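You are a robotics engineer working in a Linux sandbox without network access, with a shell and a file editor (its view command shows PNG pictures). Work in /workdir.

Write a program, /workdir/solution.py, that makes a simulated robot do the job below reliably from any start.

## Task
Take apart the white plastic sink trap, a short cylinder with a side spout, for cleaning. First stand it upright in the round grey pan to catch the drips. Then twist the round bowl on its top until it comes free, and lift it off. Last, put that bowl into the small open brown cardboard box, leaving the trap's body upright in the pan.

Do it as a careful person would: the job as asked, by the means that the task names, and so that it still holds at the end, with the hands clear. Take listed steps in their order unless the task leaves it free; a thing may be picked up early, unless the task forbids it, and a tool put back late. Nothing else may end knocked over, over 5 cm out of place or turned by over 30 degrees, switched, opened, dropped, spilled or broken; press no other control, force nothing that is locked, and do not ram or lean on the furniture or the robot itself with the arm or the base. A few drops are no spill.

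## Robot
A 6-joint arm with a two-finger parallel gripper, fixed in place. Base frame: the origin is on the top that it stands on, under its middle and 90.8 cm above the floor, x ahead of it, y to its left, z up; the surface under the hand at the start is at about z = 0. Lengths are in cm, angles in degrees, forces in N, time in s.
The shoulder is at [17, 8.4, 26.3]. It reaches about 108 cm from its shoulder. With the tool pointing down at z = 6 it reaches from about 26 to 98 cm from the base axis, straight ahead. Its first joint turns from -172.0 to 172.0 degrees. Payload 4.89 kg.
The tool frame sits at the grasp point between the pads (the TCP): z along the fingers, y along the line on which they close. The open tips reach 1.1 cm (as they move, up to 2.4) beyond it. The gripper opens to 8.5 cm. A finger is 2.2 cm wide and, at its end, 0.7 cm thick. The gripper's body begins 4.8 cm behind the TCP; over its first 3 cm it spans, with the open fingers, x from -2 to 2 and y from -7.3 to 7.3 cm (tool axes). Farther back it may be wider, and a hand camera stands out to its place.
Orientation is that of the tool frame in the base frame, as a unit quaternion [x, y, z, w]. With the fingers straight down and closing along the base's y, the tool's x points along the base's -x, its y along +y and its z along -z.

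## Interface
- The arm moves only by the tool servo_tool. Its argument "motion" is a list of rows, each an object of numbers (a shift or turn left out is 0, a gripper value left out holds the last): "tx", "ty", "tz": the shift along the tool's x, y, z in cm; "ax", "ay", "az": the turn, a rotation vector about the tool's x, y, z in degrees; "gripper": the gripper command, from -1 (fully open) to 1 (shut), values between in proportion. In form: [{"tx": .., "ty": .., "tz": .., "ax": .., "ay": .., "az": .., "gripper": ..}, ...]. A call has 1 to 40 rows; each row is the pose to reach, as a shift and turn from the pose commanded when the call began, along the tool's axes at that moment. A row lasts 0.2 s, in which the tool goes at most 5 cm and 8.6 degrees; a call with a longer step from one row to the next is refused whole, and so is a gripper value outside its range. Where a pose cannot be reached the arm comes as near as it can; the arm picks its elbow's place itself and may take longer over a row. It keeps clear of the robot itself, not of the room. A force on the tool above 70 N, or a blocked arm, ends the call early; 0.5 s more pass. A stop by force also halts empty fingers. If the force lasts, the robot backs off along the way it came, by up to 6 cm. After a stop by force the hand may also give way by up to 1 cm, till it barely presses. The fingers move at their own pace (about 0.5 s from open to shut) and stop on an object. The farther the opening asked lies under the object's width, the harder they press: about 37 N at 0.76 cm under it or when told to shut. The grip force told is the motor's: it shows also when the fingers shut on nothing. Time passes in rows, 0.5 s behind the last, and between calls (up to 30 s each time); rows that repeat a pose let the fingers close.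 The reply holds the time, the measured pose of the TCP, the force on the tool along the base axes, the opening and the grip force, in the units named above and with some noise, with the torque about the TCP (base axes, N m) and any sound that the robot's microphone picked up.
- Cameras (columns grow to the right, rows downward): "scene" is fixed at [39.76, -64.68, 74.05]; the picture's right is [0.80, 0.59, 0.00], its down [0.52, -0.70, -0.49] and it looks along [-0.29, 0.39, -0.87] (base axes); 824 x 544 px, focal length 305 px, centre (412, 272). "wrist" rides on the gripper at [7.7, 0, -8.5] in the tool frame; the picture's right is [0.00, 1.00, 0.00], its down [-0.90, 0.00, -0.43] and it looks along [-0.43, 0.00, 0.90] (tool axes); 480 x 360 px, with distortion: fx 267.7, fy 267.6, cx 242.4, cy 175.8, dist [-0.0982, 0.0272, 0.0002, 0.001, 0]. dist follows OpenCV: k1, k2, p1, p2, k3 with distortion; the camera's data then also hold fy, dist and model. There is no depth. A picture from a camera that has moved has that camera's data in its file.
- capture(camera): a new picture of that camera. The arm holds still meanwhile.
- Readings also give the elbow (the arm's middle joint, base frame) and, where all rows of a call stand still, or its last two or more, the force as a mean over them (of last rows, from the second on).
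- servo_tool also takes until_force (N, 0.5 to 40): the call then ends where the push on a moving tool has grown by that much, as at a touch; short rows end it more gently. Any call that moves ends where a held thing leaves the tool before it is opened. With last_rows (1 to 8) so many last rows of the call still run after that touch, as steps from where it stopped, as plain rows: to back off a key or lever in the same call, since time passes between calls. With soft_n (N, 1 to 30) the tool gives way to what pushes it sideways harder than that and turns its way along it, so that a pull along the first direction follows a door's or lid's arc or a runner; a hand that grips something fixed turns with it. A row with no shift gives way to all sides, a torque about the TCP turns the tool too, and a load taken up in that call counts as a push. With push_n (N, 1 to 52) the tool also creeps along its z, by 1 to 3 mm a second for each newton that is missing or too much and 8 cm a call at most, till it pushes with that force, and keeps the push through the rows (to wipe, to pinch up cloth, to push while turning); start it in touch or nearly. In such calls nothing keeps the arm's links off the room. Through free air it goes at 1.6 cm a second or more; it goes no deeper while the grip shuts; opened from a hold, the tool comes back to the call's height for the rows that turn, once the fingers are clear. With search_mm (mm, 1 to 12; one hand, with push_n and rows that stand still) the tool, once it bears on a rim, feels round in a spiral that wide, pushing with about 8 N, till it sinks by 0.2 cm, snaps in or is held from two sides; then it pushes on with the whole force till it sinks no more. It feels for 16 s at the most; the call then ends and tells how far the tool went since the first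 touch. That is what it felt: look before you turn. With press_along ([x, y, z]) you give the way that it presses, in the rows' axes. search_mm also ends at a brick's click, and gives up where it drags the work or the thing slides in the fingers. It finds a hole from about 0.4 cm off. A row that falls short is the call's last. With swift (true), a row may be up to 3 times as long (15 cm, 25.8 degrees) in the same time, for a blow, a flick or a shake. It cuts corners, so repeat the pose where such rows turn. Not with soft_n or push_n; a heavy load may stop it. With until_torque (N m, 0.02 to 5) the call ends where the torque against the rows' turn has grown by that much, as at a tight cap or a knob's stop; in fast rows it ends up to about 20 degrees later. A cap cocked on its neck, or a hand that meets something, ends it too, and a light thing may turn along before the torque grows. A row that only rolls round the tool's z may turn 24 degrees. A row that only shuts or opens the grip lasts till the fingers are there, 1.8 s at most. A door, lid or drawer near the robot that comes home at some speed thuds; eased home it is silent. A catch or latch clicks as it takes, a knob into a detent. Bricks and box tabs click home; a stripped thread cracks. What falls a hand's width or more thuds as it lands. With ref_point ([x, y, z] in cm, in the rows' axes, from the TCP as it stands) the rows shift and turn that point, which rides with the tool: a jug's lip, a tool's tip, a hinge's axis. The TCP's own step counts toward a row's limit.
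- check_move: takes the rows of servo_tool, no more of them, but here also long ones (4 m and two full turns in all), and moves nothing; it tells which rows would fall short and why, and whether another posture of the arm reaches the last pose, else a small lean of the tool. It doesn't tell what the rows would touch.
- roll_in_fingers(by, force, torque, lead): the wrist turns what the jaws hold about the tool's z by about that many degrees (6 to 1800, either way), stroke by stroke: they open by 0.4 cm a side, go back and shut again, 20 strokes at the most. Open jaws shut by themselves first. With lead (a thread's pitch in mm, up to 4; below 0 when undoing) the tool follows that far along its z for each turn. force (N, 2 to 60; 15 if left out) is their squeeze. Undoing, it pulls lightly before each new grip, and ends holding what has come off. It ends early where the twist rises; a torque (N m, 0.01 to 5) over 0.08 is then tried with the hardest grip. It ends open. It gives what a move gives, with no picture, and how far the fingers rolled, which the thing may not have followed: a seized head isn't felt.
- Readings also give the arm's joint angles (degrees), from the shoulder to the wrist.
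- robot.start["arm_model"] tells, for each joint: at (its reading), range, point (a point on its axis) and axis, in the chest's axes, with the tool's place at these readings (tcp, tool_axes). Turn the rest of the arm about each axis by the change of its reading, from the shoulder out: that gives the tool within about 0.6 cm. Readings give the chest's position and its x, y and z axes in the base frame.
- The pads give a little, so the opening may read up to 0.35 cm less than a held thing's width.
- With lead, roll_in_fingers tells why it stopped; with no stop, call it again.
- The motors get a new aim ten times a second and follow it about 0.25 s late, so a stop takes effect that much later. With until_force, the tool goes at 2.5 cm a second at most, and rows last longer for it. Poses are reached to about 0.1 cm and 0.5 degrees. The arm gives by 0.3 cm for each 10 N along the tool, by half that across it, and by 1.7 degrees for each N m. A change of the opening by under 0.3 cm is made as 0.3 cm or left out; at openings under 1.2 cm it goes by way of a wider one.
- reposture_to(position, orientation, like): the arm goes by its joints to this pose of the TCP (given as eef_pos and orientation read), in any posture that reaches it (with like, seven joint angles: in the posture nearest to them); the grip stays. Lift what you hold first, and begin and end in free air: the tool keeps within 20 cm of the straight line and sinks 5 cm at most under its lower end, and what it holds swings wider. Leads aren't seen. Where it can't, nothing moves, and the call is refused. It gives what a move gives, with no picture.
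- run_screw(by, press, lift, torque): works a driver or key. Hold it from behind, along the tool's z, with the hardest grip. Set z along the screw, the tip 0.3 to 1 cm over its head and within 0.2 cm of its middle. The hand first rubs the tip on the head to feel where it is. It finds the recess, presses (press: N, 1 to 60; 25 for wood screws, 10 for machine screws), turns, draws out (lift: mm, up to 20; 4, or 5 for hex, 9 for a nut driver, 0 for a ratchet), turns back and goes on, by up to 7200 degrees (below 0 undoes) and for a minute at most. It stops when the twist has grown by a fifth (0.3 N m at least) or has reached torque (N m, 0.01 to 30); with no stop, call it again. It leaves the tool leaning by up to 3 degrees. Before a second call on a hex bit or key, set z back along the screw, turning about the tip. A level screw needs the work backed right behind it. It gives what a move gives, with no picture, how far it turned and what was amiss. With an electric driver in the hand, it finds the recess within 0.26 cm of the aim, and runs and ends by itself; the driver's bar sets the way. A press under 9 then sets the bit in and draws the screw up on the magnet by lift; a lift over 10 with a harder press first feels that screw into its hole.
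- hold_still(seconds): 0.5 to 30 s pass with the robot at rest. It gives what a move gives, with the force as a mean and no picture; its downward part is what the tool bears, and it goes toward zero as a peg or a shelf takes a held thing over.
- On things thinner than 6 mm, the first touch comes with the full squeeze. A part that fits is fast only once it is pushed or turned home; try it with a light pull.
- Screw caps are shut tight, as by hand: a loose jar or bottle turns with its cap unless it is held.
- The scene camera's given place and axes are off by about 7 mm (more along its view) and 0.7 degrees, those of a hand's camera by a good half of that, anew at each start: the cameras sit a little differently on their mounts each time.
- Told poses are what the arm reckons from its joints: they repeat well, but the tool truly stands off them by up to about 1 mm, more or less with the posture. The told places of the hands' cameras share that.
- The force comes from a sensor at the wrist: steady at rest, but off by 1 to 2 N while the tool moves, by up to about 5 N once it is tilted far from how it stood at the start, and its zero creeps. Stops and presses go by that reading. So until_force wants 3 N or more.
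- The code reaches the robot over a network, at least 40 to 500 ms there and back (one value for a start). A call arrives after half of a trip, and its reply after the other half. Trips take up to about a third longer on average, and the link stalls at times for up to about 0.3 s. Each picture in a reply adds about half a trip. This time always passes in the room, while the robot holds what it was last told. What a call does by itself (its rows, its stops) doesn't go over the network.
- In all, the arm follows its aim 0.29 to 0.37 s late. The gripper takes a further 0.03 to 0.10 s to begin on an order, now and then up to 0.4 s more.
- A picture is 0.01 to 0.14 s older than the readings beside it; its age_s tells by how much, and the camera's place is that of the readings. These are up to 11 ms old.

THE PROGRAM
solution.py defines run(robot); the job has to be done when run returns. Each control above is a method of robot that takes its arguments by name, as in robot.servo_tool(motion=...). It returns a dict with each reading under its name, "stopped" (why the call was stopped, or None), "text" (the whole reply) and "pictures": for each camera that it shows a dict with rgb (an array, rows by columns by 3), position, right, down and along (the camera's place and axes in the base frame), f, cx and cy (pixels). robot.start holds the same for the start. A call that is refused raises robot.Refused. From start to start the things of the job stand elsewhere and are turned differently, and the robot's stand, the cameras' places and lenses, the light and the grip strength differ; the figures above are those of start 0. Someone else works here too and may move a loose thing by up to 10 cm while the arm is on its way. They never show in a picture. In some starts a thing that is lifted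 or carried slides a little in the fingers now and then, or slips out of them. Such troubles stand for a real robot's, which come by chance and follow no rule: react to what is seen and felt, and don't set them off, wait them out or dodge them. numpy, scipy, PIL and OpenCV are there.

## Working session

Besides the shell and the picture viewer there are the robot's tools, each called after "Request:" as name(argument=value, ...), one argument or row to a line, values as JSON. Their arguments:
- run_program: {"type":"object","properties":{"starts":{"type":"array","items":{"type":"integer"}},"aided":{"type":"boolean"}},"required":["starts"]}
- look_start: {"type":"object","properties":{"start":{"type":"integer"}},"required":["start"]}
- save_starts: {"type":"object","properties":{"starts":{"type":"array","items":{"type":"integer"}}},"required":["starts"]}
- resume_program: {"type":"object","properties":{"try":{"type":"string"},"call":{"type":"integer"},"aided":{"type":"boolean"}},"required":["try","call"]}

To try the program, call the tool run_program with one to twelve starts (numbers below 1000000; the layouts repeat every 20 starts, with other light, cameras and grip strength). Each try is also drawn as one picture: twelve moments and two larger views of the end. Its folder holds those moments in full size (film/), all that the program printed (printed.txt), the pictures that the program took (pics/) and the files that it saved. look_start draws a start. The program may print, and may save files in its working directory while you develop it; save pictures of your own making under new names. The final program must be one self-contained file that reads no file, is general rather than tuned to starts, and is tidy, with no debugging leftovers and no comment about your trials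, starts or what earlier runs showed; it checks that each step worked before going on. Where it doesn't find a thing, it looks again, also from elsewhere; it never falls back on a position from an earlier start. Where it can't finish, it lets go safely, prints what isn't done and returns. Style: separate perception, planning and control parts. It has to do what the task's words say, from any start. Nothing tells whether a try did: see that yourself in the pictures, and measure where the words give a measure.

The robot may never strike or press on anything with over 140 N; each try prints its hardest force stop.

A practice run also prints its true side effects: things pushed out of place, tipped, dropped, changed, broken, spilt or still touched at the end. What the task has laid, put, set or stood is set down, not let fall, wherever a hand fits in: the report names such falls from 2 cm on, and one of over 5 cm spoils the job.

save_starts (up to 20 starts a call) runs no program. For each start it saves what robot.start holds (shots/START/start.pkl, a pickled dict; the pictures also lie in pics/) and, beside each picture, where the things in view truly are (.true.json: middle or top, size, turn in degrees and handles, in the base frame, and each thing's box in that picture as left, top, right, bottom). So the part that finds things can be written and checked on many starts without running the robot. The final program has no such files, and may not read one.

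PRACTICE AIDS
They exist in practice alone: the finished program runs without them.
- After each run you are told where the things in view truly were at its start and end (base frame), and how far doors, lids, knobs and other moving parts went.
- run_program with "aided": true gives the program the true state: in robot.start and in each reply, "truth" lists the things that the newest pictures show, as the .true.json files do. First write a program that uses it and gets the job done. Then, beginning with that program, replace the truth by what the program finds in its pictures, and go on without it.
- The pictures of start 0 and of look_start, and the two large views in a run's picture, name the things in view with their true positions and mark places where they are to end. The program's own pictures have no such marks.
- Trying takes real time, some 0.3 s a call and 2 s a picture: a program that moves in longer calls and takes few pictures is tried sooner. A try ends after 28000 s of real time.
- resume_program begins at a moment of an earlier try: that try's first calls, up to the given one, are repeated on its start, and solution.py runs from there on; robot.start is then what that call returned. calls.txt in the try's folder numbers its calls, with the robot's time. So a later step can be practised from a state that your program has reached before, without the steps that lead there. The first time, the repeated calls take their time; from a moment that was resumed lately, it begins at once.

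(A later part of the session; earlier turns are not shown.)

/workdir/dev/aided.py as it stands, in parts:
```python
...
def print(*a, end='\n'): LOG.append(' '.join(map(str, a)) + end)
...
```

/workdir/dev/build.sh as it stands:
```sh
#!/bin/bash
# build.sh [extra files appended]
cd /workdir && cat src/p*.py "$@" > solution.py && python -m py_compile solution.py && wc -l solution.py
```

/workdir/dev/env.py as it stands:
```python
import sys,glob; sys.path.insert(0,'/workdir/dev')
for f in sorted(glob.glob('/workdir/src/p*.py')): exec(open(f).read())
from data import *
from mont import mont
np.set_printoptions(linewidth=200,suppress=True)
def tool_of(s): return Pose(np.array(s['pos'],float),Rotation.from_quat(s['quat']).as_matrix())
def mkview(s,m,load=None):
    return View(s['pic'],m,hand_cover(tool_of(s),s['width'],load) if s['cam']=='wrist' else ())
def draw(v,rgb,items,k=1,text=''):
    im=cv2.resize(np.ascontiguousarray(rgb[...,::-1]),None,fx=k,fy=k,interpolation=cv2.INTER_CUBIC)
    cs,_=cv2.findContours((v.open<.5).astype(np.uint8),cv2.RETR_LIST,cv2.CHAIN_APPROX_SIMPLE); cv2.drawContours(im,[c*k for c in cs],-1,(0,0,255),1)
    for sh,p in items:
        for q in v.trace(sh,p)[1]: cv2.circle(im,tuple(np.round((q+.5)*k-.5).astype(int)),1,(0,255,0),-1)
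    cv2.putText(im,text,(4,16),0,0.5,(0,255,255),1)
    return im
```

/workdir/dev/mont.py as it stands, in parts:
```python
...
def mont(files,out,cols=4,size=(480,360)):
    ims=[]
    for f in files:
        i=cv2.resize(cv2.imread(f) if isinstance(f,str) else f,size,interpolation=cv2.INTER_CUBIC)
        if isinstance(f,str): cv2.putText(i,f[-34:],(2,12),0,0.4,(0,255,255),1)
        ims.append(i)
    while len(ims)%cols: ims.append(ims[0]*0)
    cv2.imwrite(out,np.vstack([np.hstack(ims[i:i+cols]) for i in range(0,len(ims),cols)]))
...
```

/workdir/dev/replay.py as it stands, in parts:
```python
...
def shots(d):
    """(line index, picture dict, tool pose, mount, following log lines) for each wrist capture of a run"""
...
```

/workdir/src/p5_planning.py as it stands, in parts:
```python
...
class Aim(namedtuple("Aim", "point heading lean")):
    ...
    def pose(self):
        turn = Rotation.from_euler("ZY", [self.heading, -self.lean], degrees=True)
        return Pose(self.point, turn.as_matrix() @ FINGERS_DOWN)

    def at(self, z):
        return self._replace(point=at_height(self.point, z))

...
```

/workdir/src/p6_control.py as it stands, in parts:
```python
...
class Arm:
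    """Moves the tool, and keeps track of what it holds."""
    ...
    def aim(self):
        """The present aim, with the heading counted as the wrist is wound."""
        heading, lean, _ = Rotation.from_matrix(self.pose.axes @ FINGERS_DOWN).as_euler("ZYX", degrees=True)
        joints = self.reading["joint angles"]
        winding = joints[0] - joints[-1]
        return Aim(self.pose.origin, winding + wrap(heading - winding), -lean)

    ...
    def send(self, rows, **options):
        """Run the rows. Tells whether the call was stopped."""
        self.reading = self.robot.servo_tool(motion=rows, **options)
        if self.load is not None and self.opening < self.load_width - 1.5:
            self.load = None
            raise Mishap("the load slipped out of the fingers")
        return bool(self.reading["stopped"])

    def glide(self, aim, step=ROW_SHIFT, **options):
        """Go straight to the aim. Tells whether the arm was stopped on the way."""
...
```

Request:
run_program(
  starts=[347,312,301,306,225,114],
  aided=true,
)

```text
start 347: the program ran to its end; ended at 91 s after 37 calls; force stops 0; side effects: none; picture: runs/025_start347/film.png
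truly, at the start (base frame, cm): bottle trap middle [82.0, 0.0, 3.5], turned 0.0 degrees; drip pan middle [78.0, 20.0, 2.5], turned 0.0 degrees; trap bowl middle [80.0, 0.0, 7.8], turned 0.0 degrees; small open carton middle [70.8, 45.5, 6.6], turned 80.0 degrees
truly, at the end (base frame, cm): bottle trap middle [78.1, 20.9, 3.9], turned -2.0 degrees; drip pan middle [78.0, 20.0, 2.5], turned 0.0 degrees; trap bowl middle [76.2, 21.0, 8.2], turned -2.0 degrees; small open carton middle [70.8, 45.5, 6.6], turned 80.0 degrees; line laser switch middle [105.8, 12.8, 10.8], turned to -0.0 degrees (shut 0.0, open 50.0); hinge plate middle [74.4, 44.5, 0.9], turned 79.0 degrees; line laser middle [105.0, 15.0, 5.0], turned -160.0 degrees; brass nut middle [65.0, -4.0, 0.7], turned 0.0 degrees; hinge plate middle [68.1, 44.8, 0.9], turned 80.0 degrees; snag list middle [44.0, 3.0, 0.0], its own corners [[53.0, 12.2, 0.0], [32.4, 8.6, 0.1], [35.0, -6.2, 0.0], [55.6, -2.6, 0.0]], 100% lying open
truly, parts that move: line laser switch turns from 0 (shut) to 50 (open) degrees: -0 at the start, -0 to -0 on the way, -0 at the end; top narrow island unit drawer slides from 0 (shut) to 475 (open) mm: 0 at the start, 0 to 0 on the way, 0 at the end

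start 312: the program ran to its end; ended at 80 s after 34 calls; force stops 0; side effects: none; picture: runs/025_start312/film.png
truly, at the start (base frame, cm): bottle trap middle [58.0, -57.9, 3.5], turned -45.0 degrees; drip pan middle [69.3, -41.0, 2.5], turned -45.0 degrees; trap bowl middle [56.6, -56.5, 7.8], turned -45.0 degrees; small open carton middle [47.9, -15.4, 6.6], turned 139.0 degrees; hinge plate middle [50.6, -12.9, 0.9], turned 138.0 degrees; hinge plate middle [47.1, -18.1, 0.9], turned 139.0 degrees; hinged side panel middle [26.9, 1.4, 1.9], turned 132.0 degrees
truly, at the end (base frame, cm): bottle trap middle [70.0, -40.4, 3.9], turned -43.0 degrees; drip pan middle [69.3, -41.0, 2.5], turned -45.0 degrees; trap bowl middle [68.6, -39.1, 8.2], turned -43.0 degrees; small open carton middle [47.9, -15.4, 6.6], turned 139.0 degrees; brass nut middle [43.2, -48.8, 0.7], turned -45.0 degrees; line laser middle [84.9, -63.6, 5.0], turned 155.0 degrees; hinge plate middle [47.1, -18.1, 0.9], turned 139.0 degrees; snag list middle [33.2, -29.0, 0.0], its own corners [[46.1, -28.8, 0.0], [28.9, -16.8, 0.1], [20.3, -29.1, 0.0], [37.5, -41.1, 0.0]], 100% lying open
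truly, parts that move: hinge adjusting screw turns from 0 (shut) to 360 (open) degrees: -0 at the start, -0 to -0 on the way, -0 at the end; line laser switch turns from 0 (shut) to 50 (open) degrees: -0 at the start, -0 to -0 on the way, -0 at the end

start 301: the program ran to its end; ended at 93 s after 35 calls; force stops 0; side effects: none; picture: runs/025_start301/film.png
truly, at the start (base frame, cm): bottle trap middle [58.0, -57.9, 3.5], turned -45.0 degrees; drip pan middle [69.3, -41.0, 2.5], turned -45.0 degrees; trap bowl middle [56.6, -56.5, 7.8], turned -45.0 degrees; small open carton middle [63.1, -26.5, 6.6], turned 139.0 degrees
truly, at the end (base frame, cm): bottle trap middle [70.3, -41.4, 3.9], turned -96.0 degrees; drip pan middle [69.3, -41.0, 2.5], turned -45.0 degrees; trap bowl middle [70.5, -39.5, 8.2], turned -96.0 degrees; small open carton middle [63.1, -26.5, 6.6], turned 139.0 degrees; hinge plate middle [62.3, -29.2, 0.9], turned 139.0 degrees; hinge plate middle [65.8, -24.0, 0.9], turned 138.0 degrees; line laser middle [84.9, -63.6, 5.0], turned 155.0 degrees; brass nut middle [43.2, -48.8, 0.7], turned -45.0 degrees
truly, parts that move: line laser switch turns from 0 (shut) to 50 (open) degrees: -0 at the start, -0 to -0 on the way, -0 at the end

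start 306: the program ran to its end; ended at 75 s after 34 calls; force stops 0; side effects: none; picture: runs/025_start306/film.png
truly, at the start (base frame, cm): bottle trap middle [58.0, -57.9, 3.5], turned -45.0 degrees; drip pan middle [69.3, -41.0, 2.5], turned -45.0 degrees; trap bowl middle [56.6, -56.5, 7.8], turned -45.0 degrees; small open carton middle [55.0, -16.5, 6.6], turned 139.0 degrees; hinge plate middle [57.8, -14.0, 0.9], turned 137.0 degrees; hinge plate middle [54.2, -19.2, 0.9], turned 139.0 degrees
truly, at the end (base frame, cm): bottle trap middle [69.9, -40.5, 3.9], turned -42.0 degrees; drip pan middle [69.3, -41.0, 2.5], turned -45.0 degrees; trap bowl middle [68.5, -39.2, 8.2], turned -42.0 degrees; small open carton middle [55.0, -16.5, 6.6], turned 139.0 degrees; brass nut middle [43.2, -48.8, 0.7], turned -45.0 degrees; line laser middle [84.9, -63.6, 5.0], turned 155.0 degrees; hinge plate middle [57.8, -14.0, 0.9], turned 137.0 degrees; snag list middle [33.2, -29.0, 0.0], its own corners [[46.1, -28.8, 0.0], [28.9, -16.8, 0.1], [20.3, -29.1, 0.0], [37.5, -41.1, 0.0]], 100% lying open
truly, parts that move: line laser switch turns from 0 (shut) to 50 (open) degrees: -0 at the start, -0 to -0 on the way, -0 at the end

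start 225: the program ran to its end; ended at 76 s after 34 calls; force stops 0; side effects: none; picture: runs/025_start225/film.png
truly, at the start (base frame, cm): bottle trap middle [58.0, -57.9, 3.5], turned -45.0 degrees; drip pan middle [69.3, -41.0, 2.5], turned -45.0 degrees; trap bowl middle [56.6, -56.5, 7.8], turned -45.0 degrees; small open carton middle [57.1, -0.8, 6.6], turned 146.0 degrees; hinge plate middle [59.6, 2.1, 0.9], turned 145.0 degrees; hinge plate middle [56.7, -3.5, 0.9], turned 146.0 degrees
truly, at the end (base frame, cm): bottle trap middle [70.0, -40.4, 3.9], turned -42.0 degrees; drip pan middle [69.3, -41.0, 2.5], turned -45.0 degrees; trap bowl middle [68.6, -39.1, 8.2], turned -42.0 degrees; small open carton middle [57.1, -0.8, 6.6], turned 146.0 degrees; line laser switch middle [83.9, -65.7, 10.8], turned to -0.0 degrees (shut 0.0, open 50.0); brass nut middle [43.2, -48.8, 0.7], turned -45.0 degrees; line laser middle [84.9, -63.6, 5.0], turned 155.0 degrees; snag list middle [33.2, -29.0, 0.0], its own corners [[46.1, -28.8, 0.0], [28.9, -16.8, 0.1], [20.3, -29.1, 0.0], [37.5, -41.1, 0.0]], 100% lying open
truly, parts that move: hinge adjusting screw turns from 0 (shut) to 360 (open) degrees: -0 at the start, -0 to -0 on the way, -0 at the end; line laser switch turns from 0 (shut) to 50 (open) degrees: -0 at the start, -0 to -0 on the way, -0 at the end

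start 114: the program ran to its end; ended at 177 s after 80 calls; force stops 0; side effects: bottle trap tipped; bottle trap on the floor; trap bowl on the floor; worktop nut was pushed out of place; picture: runs/025_start114/film.png
truly, at the start (base frame, cm): bottle trap middle [58.0, -57.9, 3.5], turned -45.0 degrees; drip pan middle [69.3, -41.0, 2.5], turned -45.0 degrees; trap bowl middle [56.6, -56.5, 7.8], turned -45.0 degrees; small open carton middle [63.2, -9.4, 6.6], turned 19.0 degrees; hinge plate middle [61.2, -7.3, 0.9], turned 19.0 degrees; hinged side panel middle [26.9, 1.4, 1.9], turned 132.0 degrees; hinge plate middle [64.0, -13.0, 0.9], turned 18.0 degrees
truly, at the end (base frame, cm): drip pan middle [69.3, -41.0, 2.5], turned -45.0 degrees; small open carton middle [63.2, -9.4, 6.6], turned 19.0 degrees; hinge adjusting screw middle [25.5, 2.9, 3.5], turned to -0.0 degrees (shut 0.0, open 360.0); hinged side panel middle [26.9, 1.4, 1.9], turned 132.0 degrees; hinge plate middle [64.0, -13.0, 0.9], turned 18.0 degrees; snag list middle [33.2, -29.0, 0.0], its own corners [[46.1, -28.8, 0.0], [28.9, -16.8, 0.1], [20.3, -29.1, 0.0], [37.5, -41.1, 0.0]], 100% lying open
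truly, parts that move: line laser switch turns from 0 (shut) to 50 (open) degrees: -0 at the start, -0 to -0 on the way, -0 at the end; hinge adjusting screw turns from 0 (shut) to 360 (open) degrees: -0 at the start, -0 to -0 on the way, -0 at the end
Mishap: the load slipped out of the fingers.
the trap is nowhere to be seen
```

```bash
cd /workdir; for d in runs/025*; do echo $d; grep -v "pic \| search " $d/log.txt | sed -n '5,40p' | cut -c1-150; done
```

```text
runs/025_start114
48 find_again [trap (56.67,-56.59,-0.04 y-45 t0)] -> M0.92@(56.64,-56.60,-0.04 y-45 t0)  
54 grip [A(56.62,-56.61,7.31 h-148 l0) (56.64,-56.60,-0.04 y-45 t0) 6.82] -> None A(56.64,-56.62,7.40 h-148 l-0) F[-0.3, 0.5, 1.8] Tz0.01 w6.8 g39.9 
56 stand_trap RAISED Mishap('the load slipped out of the fingers') A(56.64,-56.61,17.30 h-148 l-0) F[-0.8, 0.1, -1.5] Tz0.0 w1.75 g4.1 stopped in row 
79 enter  -> False  trap (56.67,-56.59,-0.04 y-45 t0) [0.00] mount [ 0.28  0.44  0.77  0.   -0.08 -0.01]
90 enter  -> False  trap (56.67,-56.59,-0.04 y-45 t0) [0.00] mount [ 0.28  0.44  0.77  0.   -0.08 -0.01]
107 enter  -> False  trap (56.67,-56.59,-0.04 y-45 t0) [0.00] mount [ 0.28  0.44  0.77  0.   -0.08 -0.01]
120 enter  -> False  trap (56.67,-56.59,-0.04 y-45 t0) [0.00] mount [ 0.28  0.44  0.77  0.   -0.08 -0.01]
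135 enter  -> False  trap (56.67,-56.59,-0.04 y-45 t0) [0.00] mount [ 0.28  0.44  0.77  0.   -0.08 -0.01]
163 enter  -> False  trap (56.67,-56.59,-0.04 y-45 t0) [0.00] mount [ 0.28  0.44  0.77  0.   -0.08 -0.01]
175 enter  -> False  trap (56.67,-56.59,-0.04 y-45 t0) [0.00] mount [ 0.28  0.44  0.77  0.   -0.08 -0.01]
175 stand_trap RAISED Stuck('the trap is nowhere to be seen') A(41.84,-3.37,24.71 h52 l-0) F[-0.5, 0.8, -0.4] Tz0.02 w8.51 g0.1 None
runs/025_start225
47 find_again [trap (56.51,-56.57,-0.01 y-45 t0)] -> M0.91@(56.47,-56.58,-0.01 y-45 t0)  
54 grip [A(56.46,-56.59,7.34 h-148 l0) (56.47,-56.58,-0.01 y-45 t0) 6.82] -> None A(56.53,-56.58,7.41 h-148 l0) F[-0.3, 0.7, 2.5] Tz0.01 w6.8 g19.6 
58 find_again [pan (69.23,-41.02,0.00 y0 t0)] -> M0.91@(69.21,-41.00,0.00 y0 t0)  
63 lower [A(68.55,-39.16,7.82 h-145 l0)] -> None A(68.61,-39.20,7.85 h-145 l0) F[0.3, -0.3, -1.3] Tz-0.02 w6.8 g19.6 
76 enter  -> True  trap (68.54,-39.19,0.34 y-43 t0) [0.91] mount [-0.08  0.17  1.08  0.13  0.03 -0.05]
76 enter  -> True  pan (69.21,-41.01,0.00 y0 t0) [0.78] mount [-0.06  0.18  1.17  0.18 -0.03 -0.02]
76 stand_trap  -> None A(67.23,-40.30,24.67 h37 l-0) F[-0.2, -0.3, 0.4] Tz0.01 w8.53 g0.0 
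runs/025_start301
57 find_again [trap (56.66,-56.52,0.00 y-45 t0)] -> M0.92@(56.59,-56.54,0.00 y-45 t0)  
64 grip [A(56.58,-56.56,7.35 h-148 l0) (56.59,-56.54,0.00 y-45 t0) 6.82] -> None A(56.53,-56.63,7.38 h-148 l0) F[0.0, 0.2, 0.2] Tz0.02 w6.8 g27.6 
70 find_again [pan (69.39,-41.04,0.00 y0 t0)] -> M0.81@(69.34,-40.95,0.00 y0 t0)  
76 lower [A(70.36,-39.34,7.78 h-199 l0)] -> None A(70.39,-39.45,7.79 h-199 l0) F[-0.2, 0.5, -1.5] Tz0.03 w6.8 g27.8 
92 enter  -> True  trap (70.52,-39.50,0.44 y-96 t0) [0.89] mount [-0.3   0.04  0.35  0.11 -0.31 -0.04]
92 enter  -> True  pan (69.39,-41.00,0.00 y0 t0) [0.72] mount [-0.26  0.04  0.43  0.15 -0.37 -0.09]
92 stand_trap  -> None A(69.30,-40.74,24.68 h39 l-0) F[0.1, 0.0, -0.1] Tz0.04 w8.51 g0.1 
runs/025_start306
47 find_again [trap (56.58,-56.61,0.01 y-45 t0)] -> M0.90@(56.55,-56.63,0.01 y-45 t0)  
53 grip [A(56.57,-56.62,7.36 h-148 l0) (56.55,-56.63,0.01 y-45 t0) 6.82] -> None A(56.58,-56.57,7.43 h-148 l-0) F[0.5, 0.6, 0.0] Tz0.0 w6.8 g42.3 
57 find_again [pan (69.32,-41.07,0.00 y0 t0)] -> M0.92@(69.30,-41.05,0.00 y0 t0)  
62 lower [A(68.54,-39.11,7.82 h-145 l-0)] -> None A(68.49,-39.19,7.84 h-145 l-0) F[0.4, -0.3, 0.3] Tz0.01 w6.8 g41.7 
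75 enter  -> True  trap (68.50,-39.25,0.42 y-42 t0) [0.90] mount [-0.07  0.1   0.33  0.29  0.08  0.12]
75 enter  -> True  pan (69.33,-41.03,0.00 y0 t0) [0.79] mount [-0.08  0.09  0.39  0.29  0.08  0.1 ]
75 stand_trap  -> None A(67.15,-40.54,24.71 h37 l-0) F[0.3, 0.2, 0.3] Tz0.01 w8.47 g0.1 
runs/025_start312
50 find_again [trap (56.53,-56.69,-0.02 y-45 t0)] -> M0.90@(56.49,-56.69,-0.02 y-45 t0)  
57 grip [A(56.49,-56.68,7.33 h-148 l0) (56.49,-56.69,-0.02 y-45 t0) 6.82] -> None A(56.49,-56.66,7.36 h-147 l0) F[0.3, 0.2, 0.8] Tz0.0 w6.8 g19.7 
61 find_again [pan (69.26,-41.14,0.00 y0 t0)] -> M0.89@(69.26,-41.10,0.00 y0 t0)  
67 lower [A(68.47,-39.22,7.78 h-145 l0)] -> None A(68.48,-39.24,7.76 h-145 l-0) F[0.3, 0.2, 0.7] Tz0.01 w6.8 g20.0 
80 enter  -> True  trap (68.57,-39.31,0.38 y-42 t0) [0.88] mount [ 0.06 -0.25  0.44  0.28  0.63  0.21]
80 enter  -> True  pan (69.30,-41.13,0.00 y0 t0) [0.73] mount [ 0.09 -0.22  0.5   0.35  0.57  0.3 ]
80 stand_trap  -> None A(67.23,-40.62,24.74 h37 l0) F[0.0, 0.7, 0.6] Tz0.0 w8.53 g0.0 
runs/025_start347
59 find_again [trap (79.98,-0.04,-0.04 y0 t0)] -> M0.93@(79.95,-0.10,-0.04 y0 t0)  
65 grip [A(79.97,-0.13,7.31 h-77 l0) (79.95,-0.10,-0.04 y0 t0) 6.82] -> None A(79.96,-0.10,7.39 h-77 l-0) F[0.2, 0.2, 0.1] Tz0.0 w6.79 g22.6 
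72 find_again [pan (77.99,19.92,0.00 y0 t0)] -> M0.83@(77.98,19.88,0.00 y0 t0)  
78 lower [A(76.13,20.86,7.83 h-79 l-0)] -> None A(76.19,20.91,7.78 h-79 l-0) F[-0.2, 0.2, -1.2] Tz0.02 w6.79 g22.5 
90 enter  -> True  trap (76.18,20.92,0.34 y-1 t0) [0.92] mount [-0.22  0.07  0.15 -0.14  0.48  0.25]
90 enter  -> True  pan (77.95,19.95,0.00 y0 t0) [0.81] mount [-0.22  0.08  0.22 -0.11  0.45  0.26]
90 stand_trap  -> None A(76.19,19.18,24.75 h86 l-0) F[-0.2, 0.0, -0.1] Tz0.01 w8.53 g0.0 
```

```bash
cd /workdir; sed -n 19,27p runs/025_start114/calls.txt; grep -m1 RAISED runs/025_start114/log.txt | cut -c100-400; grep -m1 RAISED runs/024_start347/log.txt | cut -c100-400; cat > /tmp/x.py <<'E'


def run(robot):
    arm = Arm(robot)
    print(arm.aim, arm.opening)
    arm.glide(arm.aim.at(17.3), step=1.2)
    print(arm.reading["text"])
    for k in range(6):
        r = robot.capture(camera="wrist" if k % 2 == 0 else "scene")
        print(r["time"], [(t.get("name"), t.get("middle")) for t in r["truth"] if "trap" in str(t.get("name"))] if isinstance(r["truth"], list) else str(r["truth"])[:400])
E
dev/build.sh /tmp/x.py
```

```text
19 47.8 s servo_tool
20 47.9 s capture
21 52.2 s servo_tool
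22 53.9 s servo_tool
23 56.2 s servo_tool
24 57.7 s servo_tool
25 58.8 s servo_tool
26 58.8 s capture
27 62.6 s servo_tool
F[-0.8, 0.1, -1.5] Tz0.0 w1.75 g4.1 stopped in row 9: the held thing left the tool; the commanded pose is now the measured one
, 0.1, -1.0] Tz0.0 w3.81 g3.8 stopped in row 7: the held thing left the tool; the commanded pose is now the measured one
1334 solution.py
```

Request:
resume_program(
  try="025_start114",
  call=22,
  aided=true,
)

```text
start 114: the program crashed; ended at 56 s after 2 calls; force stops 0; side effects: bottle trap tipped; bottle trap on the floor; trap bowl on the floor; picture: runs/026_start114/film.png
truly, at the start (base frame, cm): bottle trap middle [58.0, -57.9, 3.5], turned -45.0 degrees; drip pan middle [69.3, -41.0, 2.5], turned -45.0 degrees; trap bowl middle [56.6, -56.5, 7.8], turned -45.0 degrees; small open carton middle [63.2, -9.4, 6.6], turned 19.0 degrees; hinge plate middle [61.2, -7.3, 0.9], turned 19.0 degrees; hinged side panel middle [26.9, 1.4, 1.9], turned 132.0 degrees; hinge plate middle [64.0, -13.0, 0.9], turned 18.0 degrees
truly, at the end (base frame, cm): bottle trap middle [46.3, -63.6, 2.7], turned -104.0 degrees; drip pan middle [69.3, -41.0, 2.5], turned -45.0 degrees; trap bowl middle [42.6, -60.9, 3.5], turned -104.0 degrees; small open carton middle [63.2, -9.4, 6.6], turned 19.0 degrees; brass nut middle [43.2, -48.8, 0.7], turned -45.0 degrees; line laser switch middle [83.9, -65.7, 10.8], turned to -0.0 degrees (shut 0.0, open 50.0); line laser middle [84.9, -63.6, 5.0], turned 155.0 degrees; snag list middle [33.2, -29.0, 0.0], its own corners [[46.1, -28.8, 0.0], [28.9, -16.8, 0.1], [20.3, -29.1, 0.0], [37.5, -41.1, 0.0]], 100% lying open
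truly, parts that move: line laser switch turns from 0 (shut) to 50 (open) degrees: -0 at the start, -0 to -0 on the way, -0 at the end
Aim(point=array([ 56.62, -56.62,   7.4 ]), heading=np.float64(-147.84122578482004), lean=np.float64(-0.12498661857038126)) 6.8
time: 56.3
eef_pos: [56.68, -56.64, 17.22]
orientation: [0.961, 0.277, 0.001, 0.0]
force: [-0.9, -0.4, -1.2]
ft_torque: [0.06, -0.14, 0.0]
grip_width: 1.45
finger_force: 0.1
joint angles: [-58.4, 43.0, 0.0, 71.0, 114.0, 89.9, 89.4]
elbow: [21.78, -24.32, 57.38]
joints allow a turn about the tool's z of: [80.0, -260.0]
chest position: [-0.01, 0.01, 26.28]
chest axes: [[1.0, 0.0, 0.0], [0.0, 1.0, 0.0], [0.0, 0.0, 1.0]]
stopped in row 9: the held thing left the tool; the commanded pose is now the measured one
Traceback (most recent call last):
  File "solution.py", line 1334, in run
    print(r["time"], [(t.get("name"), t.get("middle")) for t in r["truth"] if "trap" in str(t.get("name"))] if isinstance(r["truth"], list) else str(r["truth"])[:400])
          ~^^^^^^^^
KeyError: 'time'
```

```bash
cd /workdir; cat > /tmp/x.py <<'E'


def run(robot):
    arm = Arm(robot)
    rows = [{"tz": -1.1 * (k + 1), "gripper": 1 - 2 * 6.05 / 8.5} for k in range(9)]
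    arm.send(rows)
    print(arm.reading["eef_pos"], arm.opening, arm.reading["finger_force"], arm.reading["stopped"])
E
dev/build.sh /tmp/x.py
```

```text
1331 solution.py
```

Request:
resume_program(
  try="025_start114",
  call=22,
  aided=true,
)

```text
start 114: the program ran to its end; ended at 56 s after 1 calls; force stops 0; side effects: trap bowl is still touched; picture: runs/027_start114/film.png
truly, at the start (base frame, cm): bottle trap middle [58.0, -57.9, 3.5], turned -45.0 degrees; drip pan middle [69.3, -41.0, 2.5], turned -45.0 degrees; trap bowl middle [56.6, -56.5, 7.8], turned -45.0 degrees; small open carton middle [63.2, -9.4, 6.6], turned 19.0 degrees; hinge plate middle [61.2, -7.3, 0.9], turned 19.0 degrees; hinged side panel middle [26.9, 1.4, 1.9], turned 132.0 degrees; hinge plate middle [64.0, -13.0, 0.9], turned 18.0 degrees
truly, at the end (base frame, cm): bottle trap middle [57.9, -57.9, 11.3], turned -45.0 degrees; drip pan middle [69.3, -41.0, 2.5], turned -45.0 degrees; trap bowl middle [56.6, -56.6, 15.5], turned -45.0 degrees; small open carton middle [63.2, -9.4, 6.6], turned 19.0 degrees; brass nut middle [43.2, -48.8, 0.7], turned -45.0 degrees; line laser switch middle [83.9, -65.7, 10.8], turned to -0.0 degrees (shut 0.0, open 50.0); line laser middle [84.9, -63.6, 5.0], turned 155.0 degrees; snag list middle [33.2, -29.0, 0.0], its own corners [[46.1, -28.8, 0.0], [28.9, -16.8, 0.1], [20.3, -29.1, 0.0], [37.5, -41.1, 0.0]], 100% lying open
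truly, parts that move: line laser switch turns from 0 (shut) to 50 (open) degrees: -0 at the start, -0 to -0 on the way, -0 at the end
[56.62, -56.57, 17.22] 6.8 40.6 None
```

```bash
cd /workdir; cat > /tmp/x.py <<'E'


def run(robot):
    arm = Arm(robot)
    rows = [{"tz": -1.1 * (k + 1)} for k in range(5)]
    arm.send(rows)
    print(arm.reading["eef_pos"], arm.opening, arm.reading["finger_force"], arm.reading["stopped"])
E
dev/build.sh /tmp/x.py
```

```text
1331 solution.py
```

Request:
resume_program(
  try="025_start114",
  call=22,
  aided=true,
)

```text
start 114: the program ran to its end; ended at 56 s after 1 calls; force stops 0; side effects: trap bowl is still touched; picture: runs/028_start114/film.png
truly, at the start (base frame, cm): bottle trap middle [58.0, -57.9, 3.5], turned -45.0 degrees; drip pan middle [69.3, -41.0, 2.5], turned -45.0 degrees; trap bowl middle [56.6, -56.5, 7.8], turned -45.0 degrees; small open carton middle [63.2, -9.4, 6.6], turned 19.0 degrees; hinge plate middle [61.2, -7.3, 0.9], turned 19.0 degrees; hinged side panel middle [26.9, 1.4, 1.9], turned 132.0 degrees; hinge plate middle [64.0, -13.0, 0.9], turned 18.0 degrees
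truly, at the end (base frame, cm): bottle trap middle [58.0, -58.0, 8.9], turned -45.0 degrees; drip pan middle [69.3, -41.0, 2.5], turned -45.0 degrees; trap bowl middle [56.7, -56.6, 13.2], turned -45.0 degrees; small open carton middle [63.2, -9.4, 6.6], turned 19.0 degrees; brass nut middle [43.2, -48.8, 0.7], turned -45.0 degrees; line laser switch middle [83.9, -65.7, 10.8], turned to -0.0 degrees (shut 0.0, open 50.0); line laser middle [84.9, -63.6, 5.0], turned 155.0 degrees; snag list middle [33.2, -29.0, 0.0], its own corners [[46.1, -28.8, 0.0], [28.9, -16.8, 0.1], [20.3, -29.1, 0.0], [37.5, -41.1, 0.0]], 100% lying open
truly, parts that move: line laser switch turns from 0 (shut) to 50 (open) degrees: -0 at the start, -0 to -0 on the way, -0 at the end
[56.66, -56.61, 12.78] 6.8 40.2 None
```

```bash
cd /workdir; for d in 024_start347 024_start312 015_start225 014_start114; do echo $d $(grep -m1 " grip " runs/$d/log.txt | cut -c1-4) $(sed -n 20,25p runs/$d/calls.txt | tr '\n' ';'); done; cat > /tmp/x.py <<'E'


def run(robot):
    arm = Arm(robot)
    z = arm.pose.origin[2]
    rows = [{"tz": -(14.78 - z) / 7 * (k + 1), "gripper": 1 - 2 * 6.05 / 8.5} for k in range(7)]
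    w = arm.opening
    arm.send(rows)
    print(z, w, arm.reading["eef_pos"], arm.opening, arm.reading["finger_force"], arm.reading["stopped"])
E
dev/build.sh /tmp/x.py
```

```text
024_start347 73 g 20 66.3 s servo_tool;21 66.4 s capture;22 70.9 s servo_tool;23 72.6 s servo_tool;24 74.9 s servo_tool;25 76.2 s servo_tool;
024_start312 65 g 20 58.8 s capture;21 63.4 s servo_tool;22 65.2 s servo_tool;23 67.3 s servo_tool;24 68.9 s servo_tool;25 70.7 s servo_tool;
015_start225 56 g 20 49.6 s capture;21 54.1 s servo_tool;22 55.9 s servo_tool;23 57.9 s servo_tool;24 59.4 s servo_tool;25 61.1 s servo_tool;
014_start114 55 g 20 49.0 s capture;21 53.3 s servo_tool;22 55.0 s servo_tool;23 57.0 s servo_tool;24 58.4 s servo_tool;25 60.1 s servo_tool;
1333 solution.py
```

Request:
resume_program(
  try="024_start347",
  call=23,
  aided=true,
)

```text
start 347: the program ran to its end; ended at 75 s after 1 calls; force stops 0; side effects: bottle trap tipped; picture: runs/029_start347/film.png
truly, at the start (base frame, cm): bottle trap middle [82.0, 0.0, 3.5], turned 0.0 degrees; drip pan middle [78.0, 20.0, 2.5], turned 0.0 degrees; trap bowl middle [80.0, 0.0, 7.8], turned 0.0 degrees; small open carton middle [70.8, 45.5, 6.6], turned 80.0 degrees
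truly, at the end (base frame, cm): bottle trap middle [82.9, -1.9, 4.2], turned 3.0 degrees; drip pan middle [78.0, 20.0, 2.5], turned 0.0 degrees; trap bowl middle [82.6, -3.9, 8.4], turned 3.0 degrees; small open carton middle [70.8, 45.5, 6.6], turned 80.0 degrees; brass nut middle [65.0, -4.0, 0.7], turned 0.0 degrees; line laser switch middle [105.8, 12.8, 10.8], turned to -0.0 degrees (shut 0.0, open 50.0); line laser middle [105.0, 15.0, 5.0], turned -160.0 degrees; snag list middle [44.0, 3.0, 0.0], its own corners [[53.0, 12.2, 0.0], [32.4, 8.6, 0.1], [35.0, -6.2, 0.0], [55.6, -2.6, 0.0]], 100% lying open
truly, parts that move: line laser switch turns from 0 (shut) to 50 (open) degrees: -0 at the start, -0 to -0 on the way, -0 at the end
7.36 6.79 [80.07, -0.07, 14.77] 5.89 0.1 stopped in row 7: the held thing left the tool; the commanded pose is now the measured one
```

Request:
resume_program(
  try="024_start312",
  call=22,
  aided=true,
)

```text
start 312: the program ran to its end; ended at 67 s after 1 calls; force stops 0; side effects: none; picture: runs/030_start312/film.png
truly, at the start (base frame, cm): bottle trap middle [58.0, -57.9, 3.5], turned -45.0 degrees; drip pan middle [69.3, -41.0, 2.5], turned -45.0 degrees; trap bowl middle [56.6, -56.5, 7.8], turned -45.0 degrees; small open carton middle [47.9, -15.4, 6.6], turned 139.0 degrees; hinge plate middle [50.6, -12.9, 0.9], turned 138.0 degrees; hinge plate middle [47.1, -18.1, 0.9], turned 139.0 degrees; hinged side panel middle [26.9, 1.4, 1.9], turned 132.0 degrees
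truly, at the end (base frame, cm): bottle trap middle [55.6, -55.6, 3.5], turned -44.0 degrees; drip pan middle [69.3, -41.0, 2.5], turned -45.0 degrees; trap bowl middle [54.2, -54.3, 7.8], turned -44.0 degrees; small open carton middle [47.9, -15.4, 6.6], turned 139.0 degrees; line laser middle [84.9, -63.6, 5.0], turned 155.0 degrees; snag list middle [33.2, -29.0, 0.0], its own corners [[46.1, -28.8, 0.0], [28.9, -16.8, 0.1], [20.3, -29.1, 0.0], [37.5, -41.1, 0.0]], 100% lying open; hinge plate middle [47.1, -18.1, 0.9], turned 139.0 degrees
7.37 6.8 [56.63, -56.76, 14.77] 6.05 0.0 stopped in row 7: the held thing left the tool; the commanded pose is now the measured one
```

Request:
resume_program(
  try="015_start225",
  call=22,
  aided=true,
)

```text
start 225: the program ran to its end; ended at 58 s after 1 calls; force stops 0; side effects: none; picture: runs/031_start225/film.png
truly, at the start (base frame, cm): bottle trap middle [58.0, -57.9, 3.5], turned -45.0 degrees; drip pan middle [69.3, -41.0, 2.5], turned -45.0 degrees; trap bowl middle [56.6, -56.5, 7.8], turned -45.0 degrees; small open carton middle [57.1, -0.8, 6.6], turned 146.0 degrees; hinge plate middle [59.6, 2.1, 0.9], turned 145.0 degrees; hinge plate middle [56.7, -3.5, 0.9], turned 146.0 degrees
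truly, at the end (base frame, cm): bottle trap middle [56.9, -57.9, 3.6], turned -28.0 degrees; drip pan middle [69.3, -41.0, 2.5], turned -45.0 degrees; trap bowl middle [55.1, -57.0, 7.8], turned -28.0 degrees; small open carton middle [57.1, -0.8, 6.6], turned 146.0 degrees; line laser switch middle [83.9, -65.7, 10.8], turned to -0.0 degrees (shut 0.0, open 50.0); line laser middle [84.9, -63.6, 5.0], turned 155.0 degrees; snag list middle [33.2, -29.0, 0.0], its own corners [[46.1, -28.8, 0.0], [28.9, -16.8, 0.1], [20.3, -29.1, 0.0], [37.5, -41.1, 0.0]], 100% lying open
truly, parts that move: line laser switch turns from 0 (shut) to 50 (open) degrees: -0 at the start, -0 to -0 on the way, -0 at the end
7.37 6.8 [56.53, -56.55, 14.71] 5.95 0.0 stopped in row 7: the held thing left the tool; the commanded pose is now the measured one
```

```bash
cd /workdir; for s in 014_start106 014_start108 015_start217 024_start318 024_start313; do echo $s $(grep " lower " runs/$s/log.txt | sed -E 's/.*None A\([^,]*,[^,]*,([0-9.]+).*/\1/'); done; cat > /tmp/a.py <<'E'
exec(open('/workdir/dev/replay.py').read())
fs=[]
for d in ('024_start312','024_start313','024_start318','014_start106','014_start108','015_start217'):
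    S=shots('/workdir/runs/'+d)
    k=[s for s in S if 'find_again' in s['next'][0] and ('[pan' in s['next'][0] or '[box' in s['next'][0] or (d<'02' and ' lower ' in s['next'][1]))]
    print(d,[(s['file'][-13:-10],s['next'][1][:9]) for s in k])
    fs+=[k[0]['file'],k[-1]['file']]
mont(fs,'/tmp/m.png',4,(320,240))
E
python /tmp/a.py
```

```text
014_start106 7.80 5.58
014_start108 7.79 5.74
015_start217 7.78 5.57
024_start318 7.71 5.23
024_start313 7.89 4.54
024_start312 [('050', '   pic 16'), ('062', '119 lower'), ('072', '   pic 21'), ('083', '156 lower'), ('143', '266 lower')]
024_start313 [('033', '74 lower '), ('093', '179 lower')]
024_start318 [('032', '72 lower '), ('094', '181 lower')]
014_start106 [('032', '65 lower '), ('098', '181 lower')]
014_start108 [('033', '64 lower '), ('098', '172 lower')]
015_start217 [('032', '56 lower '), ('097', '165 lower')]
```

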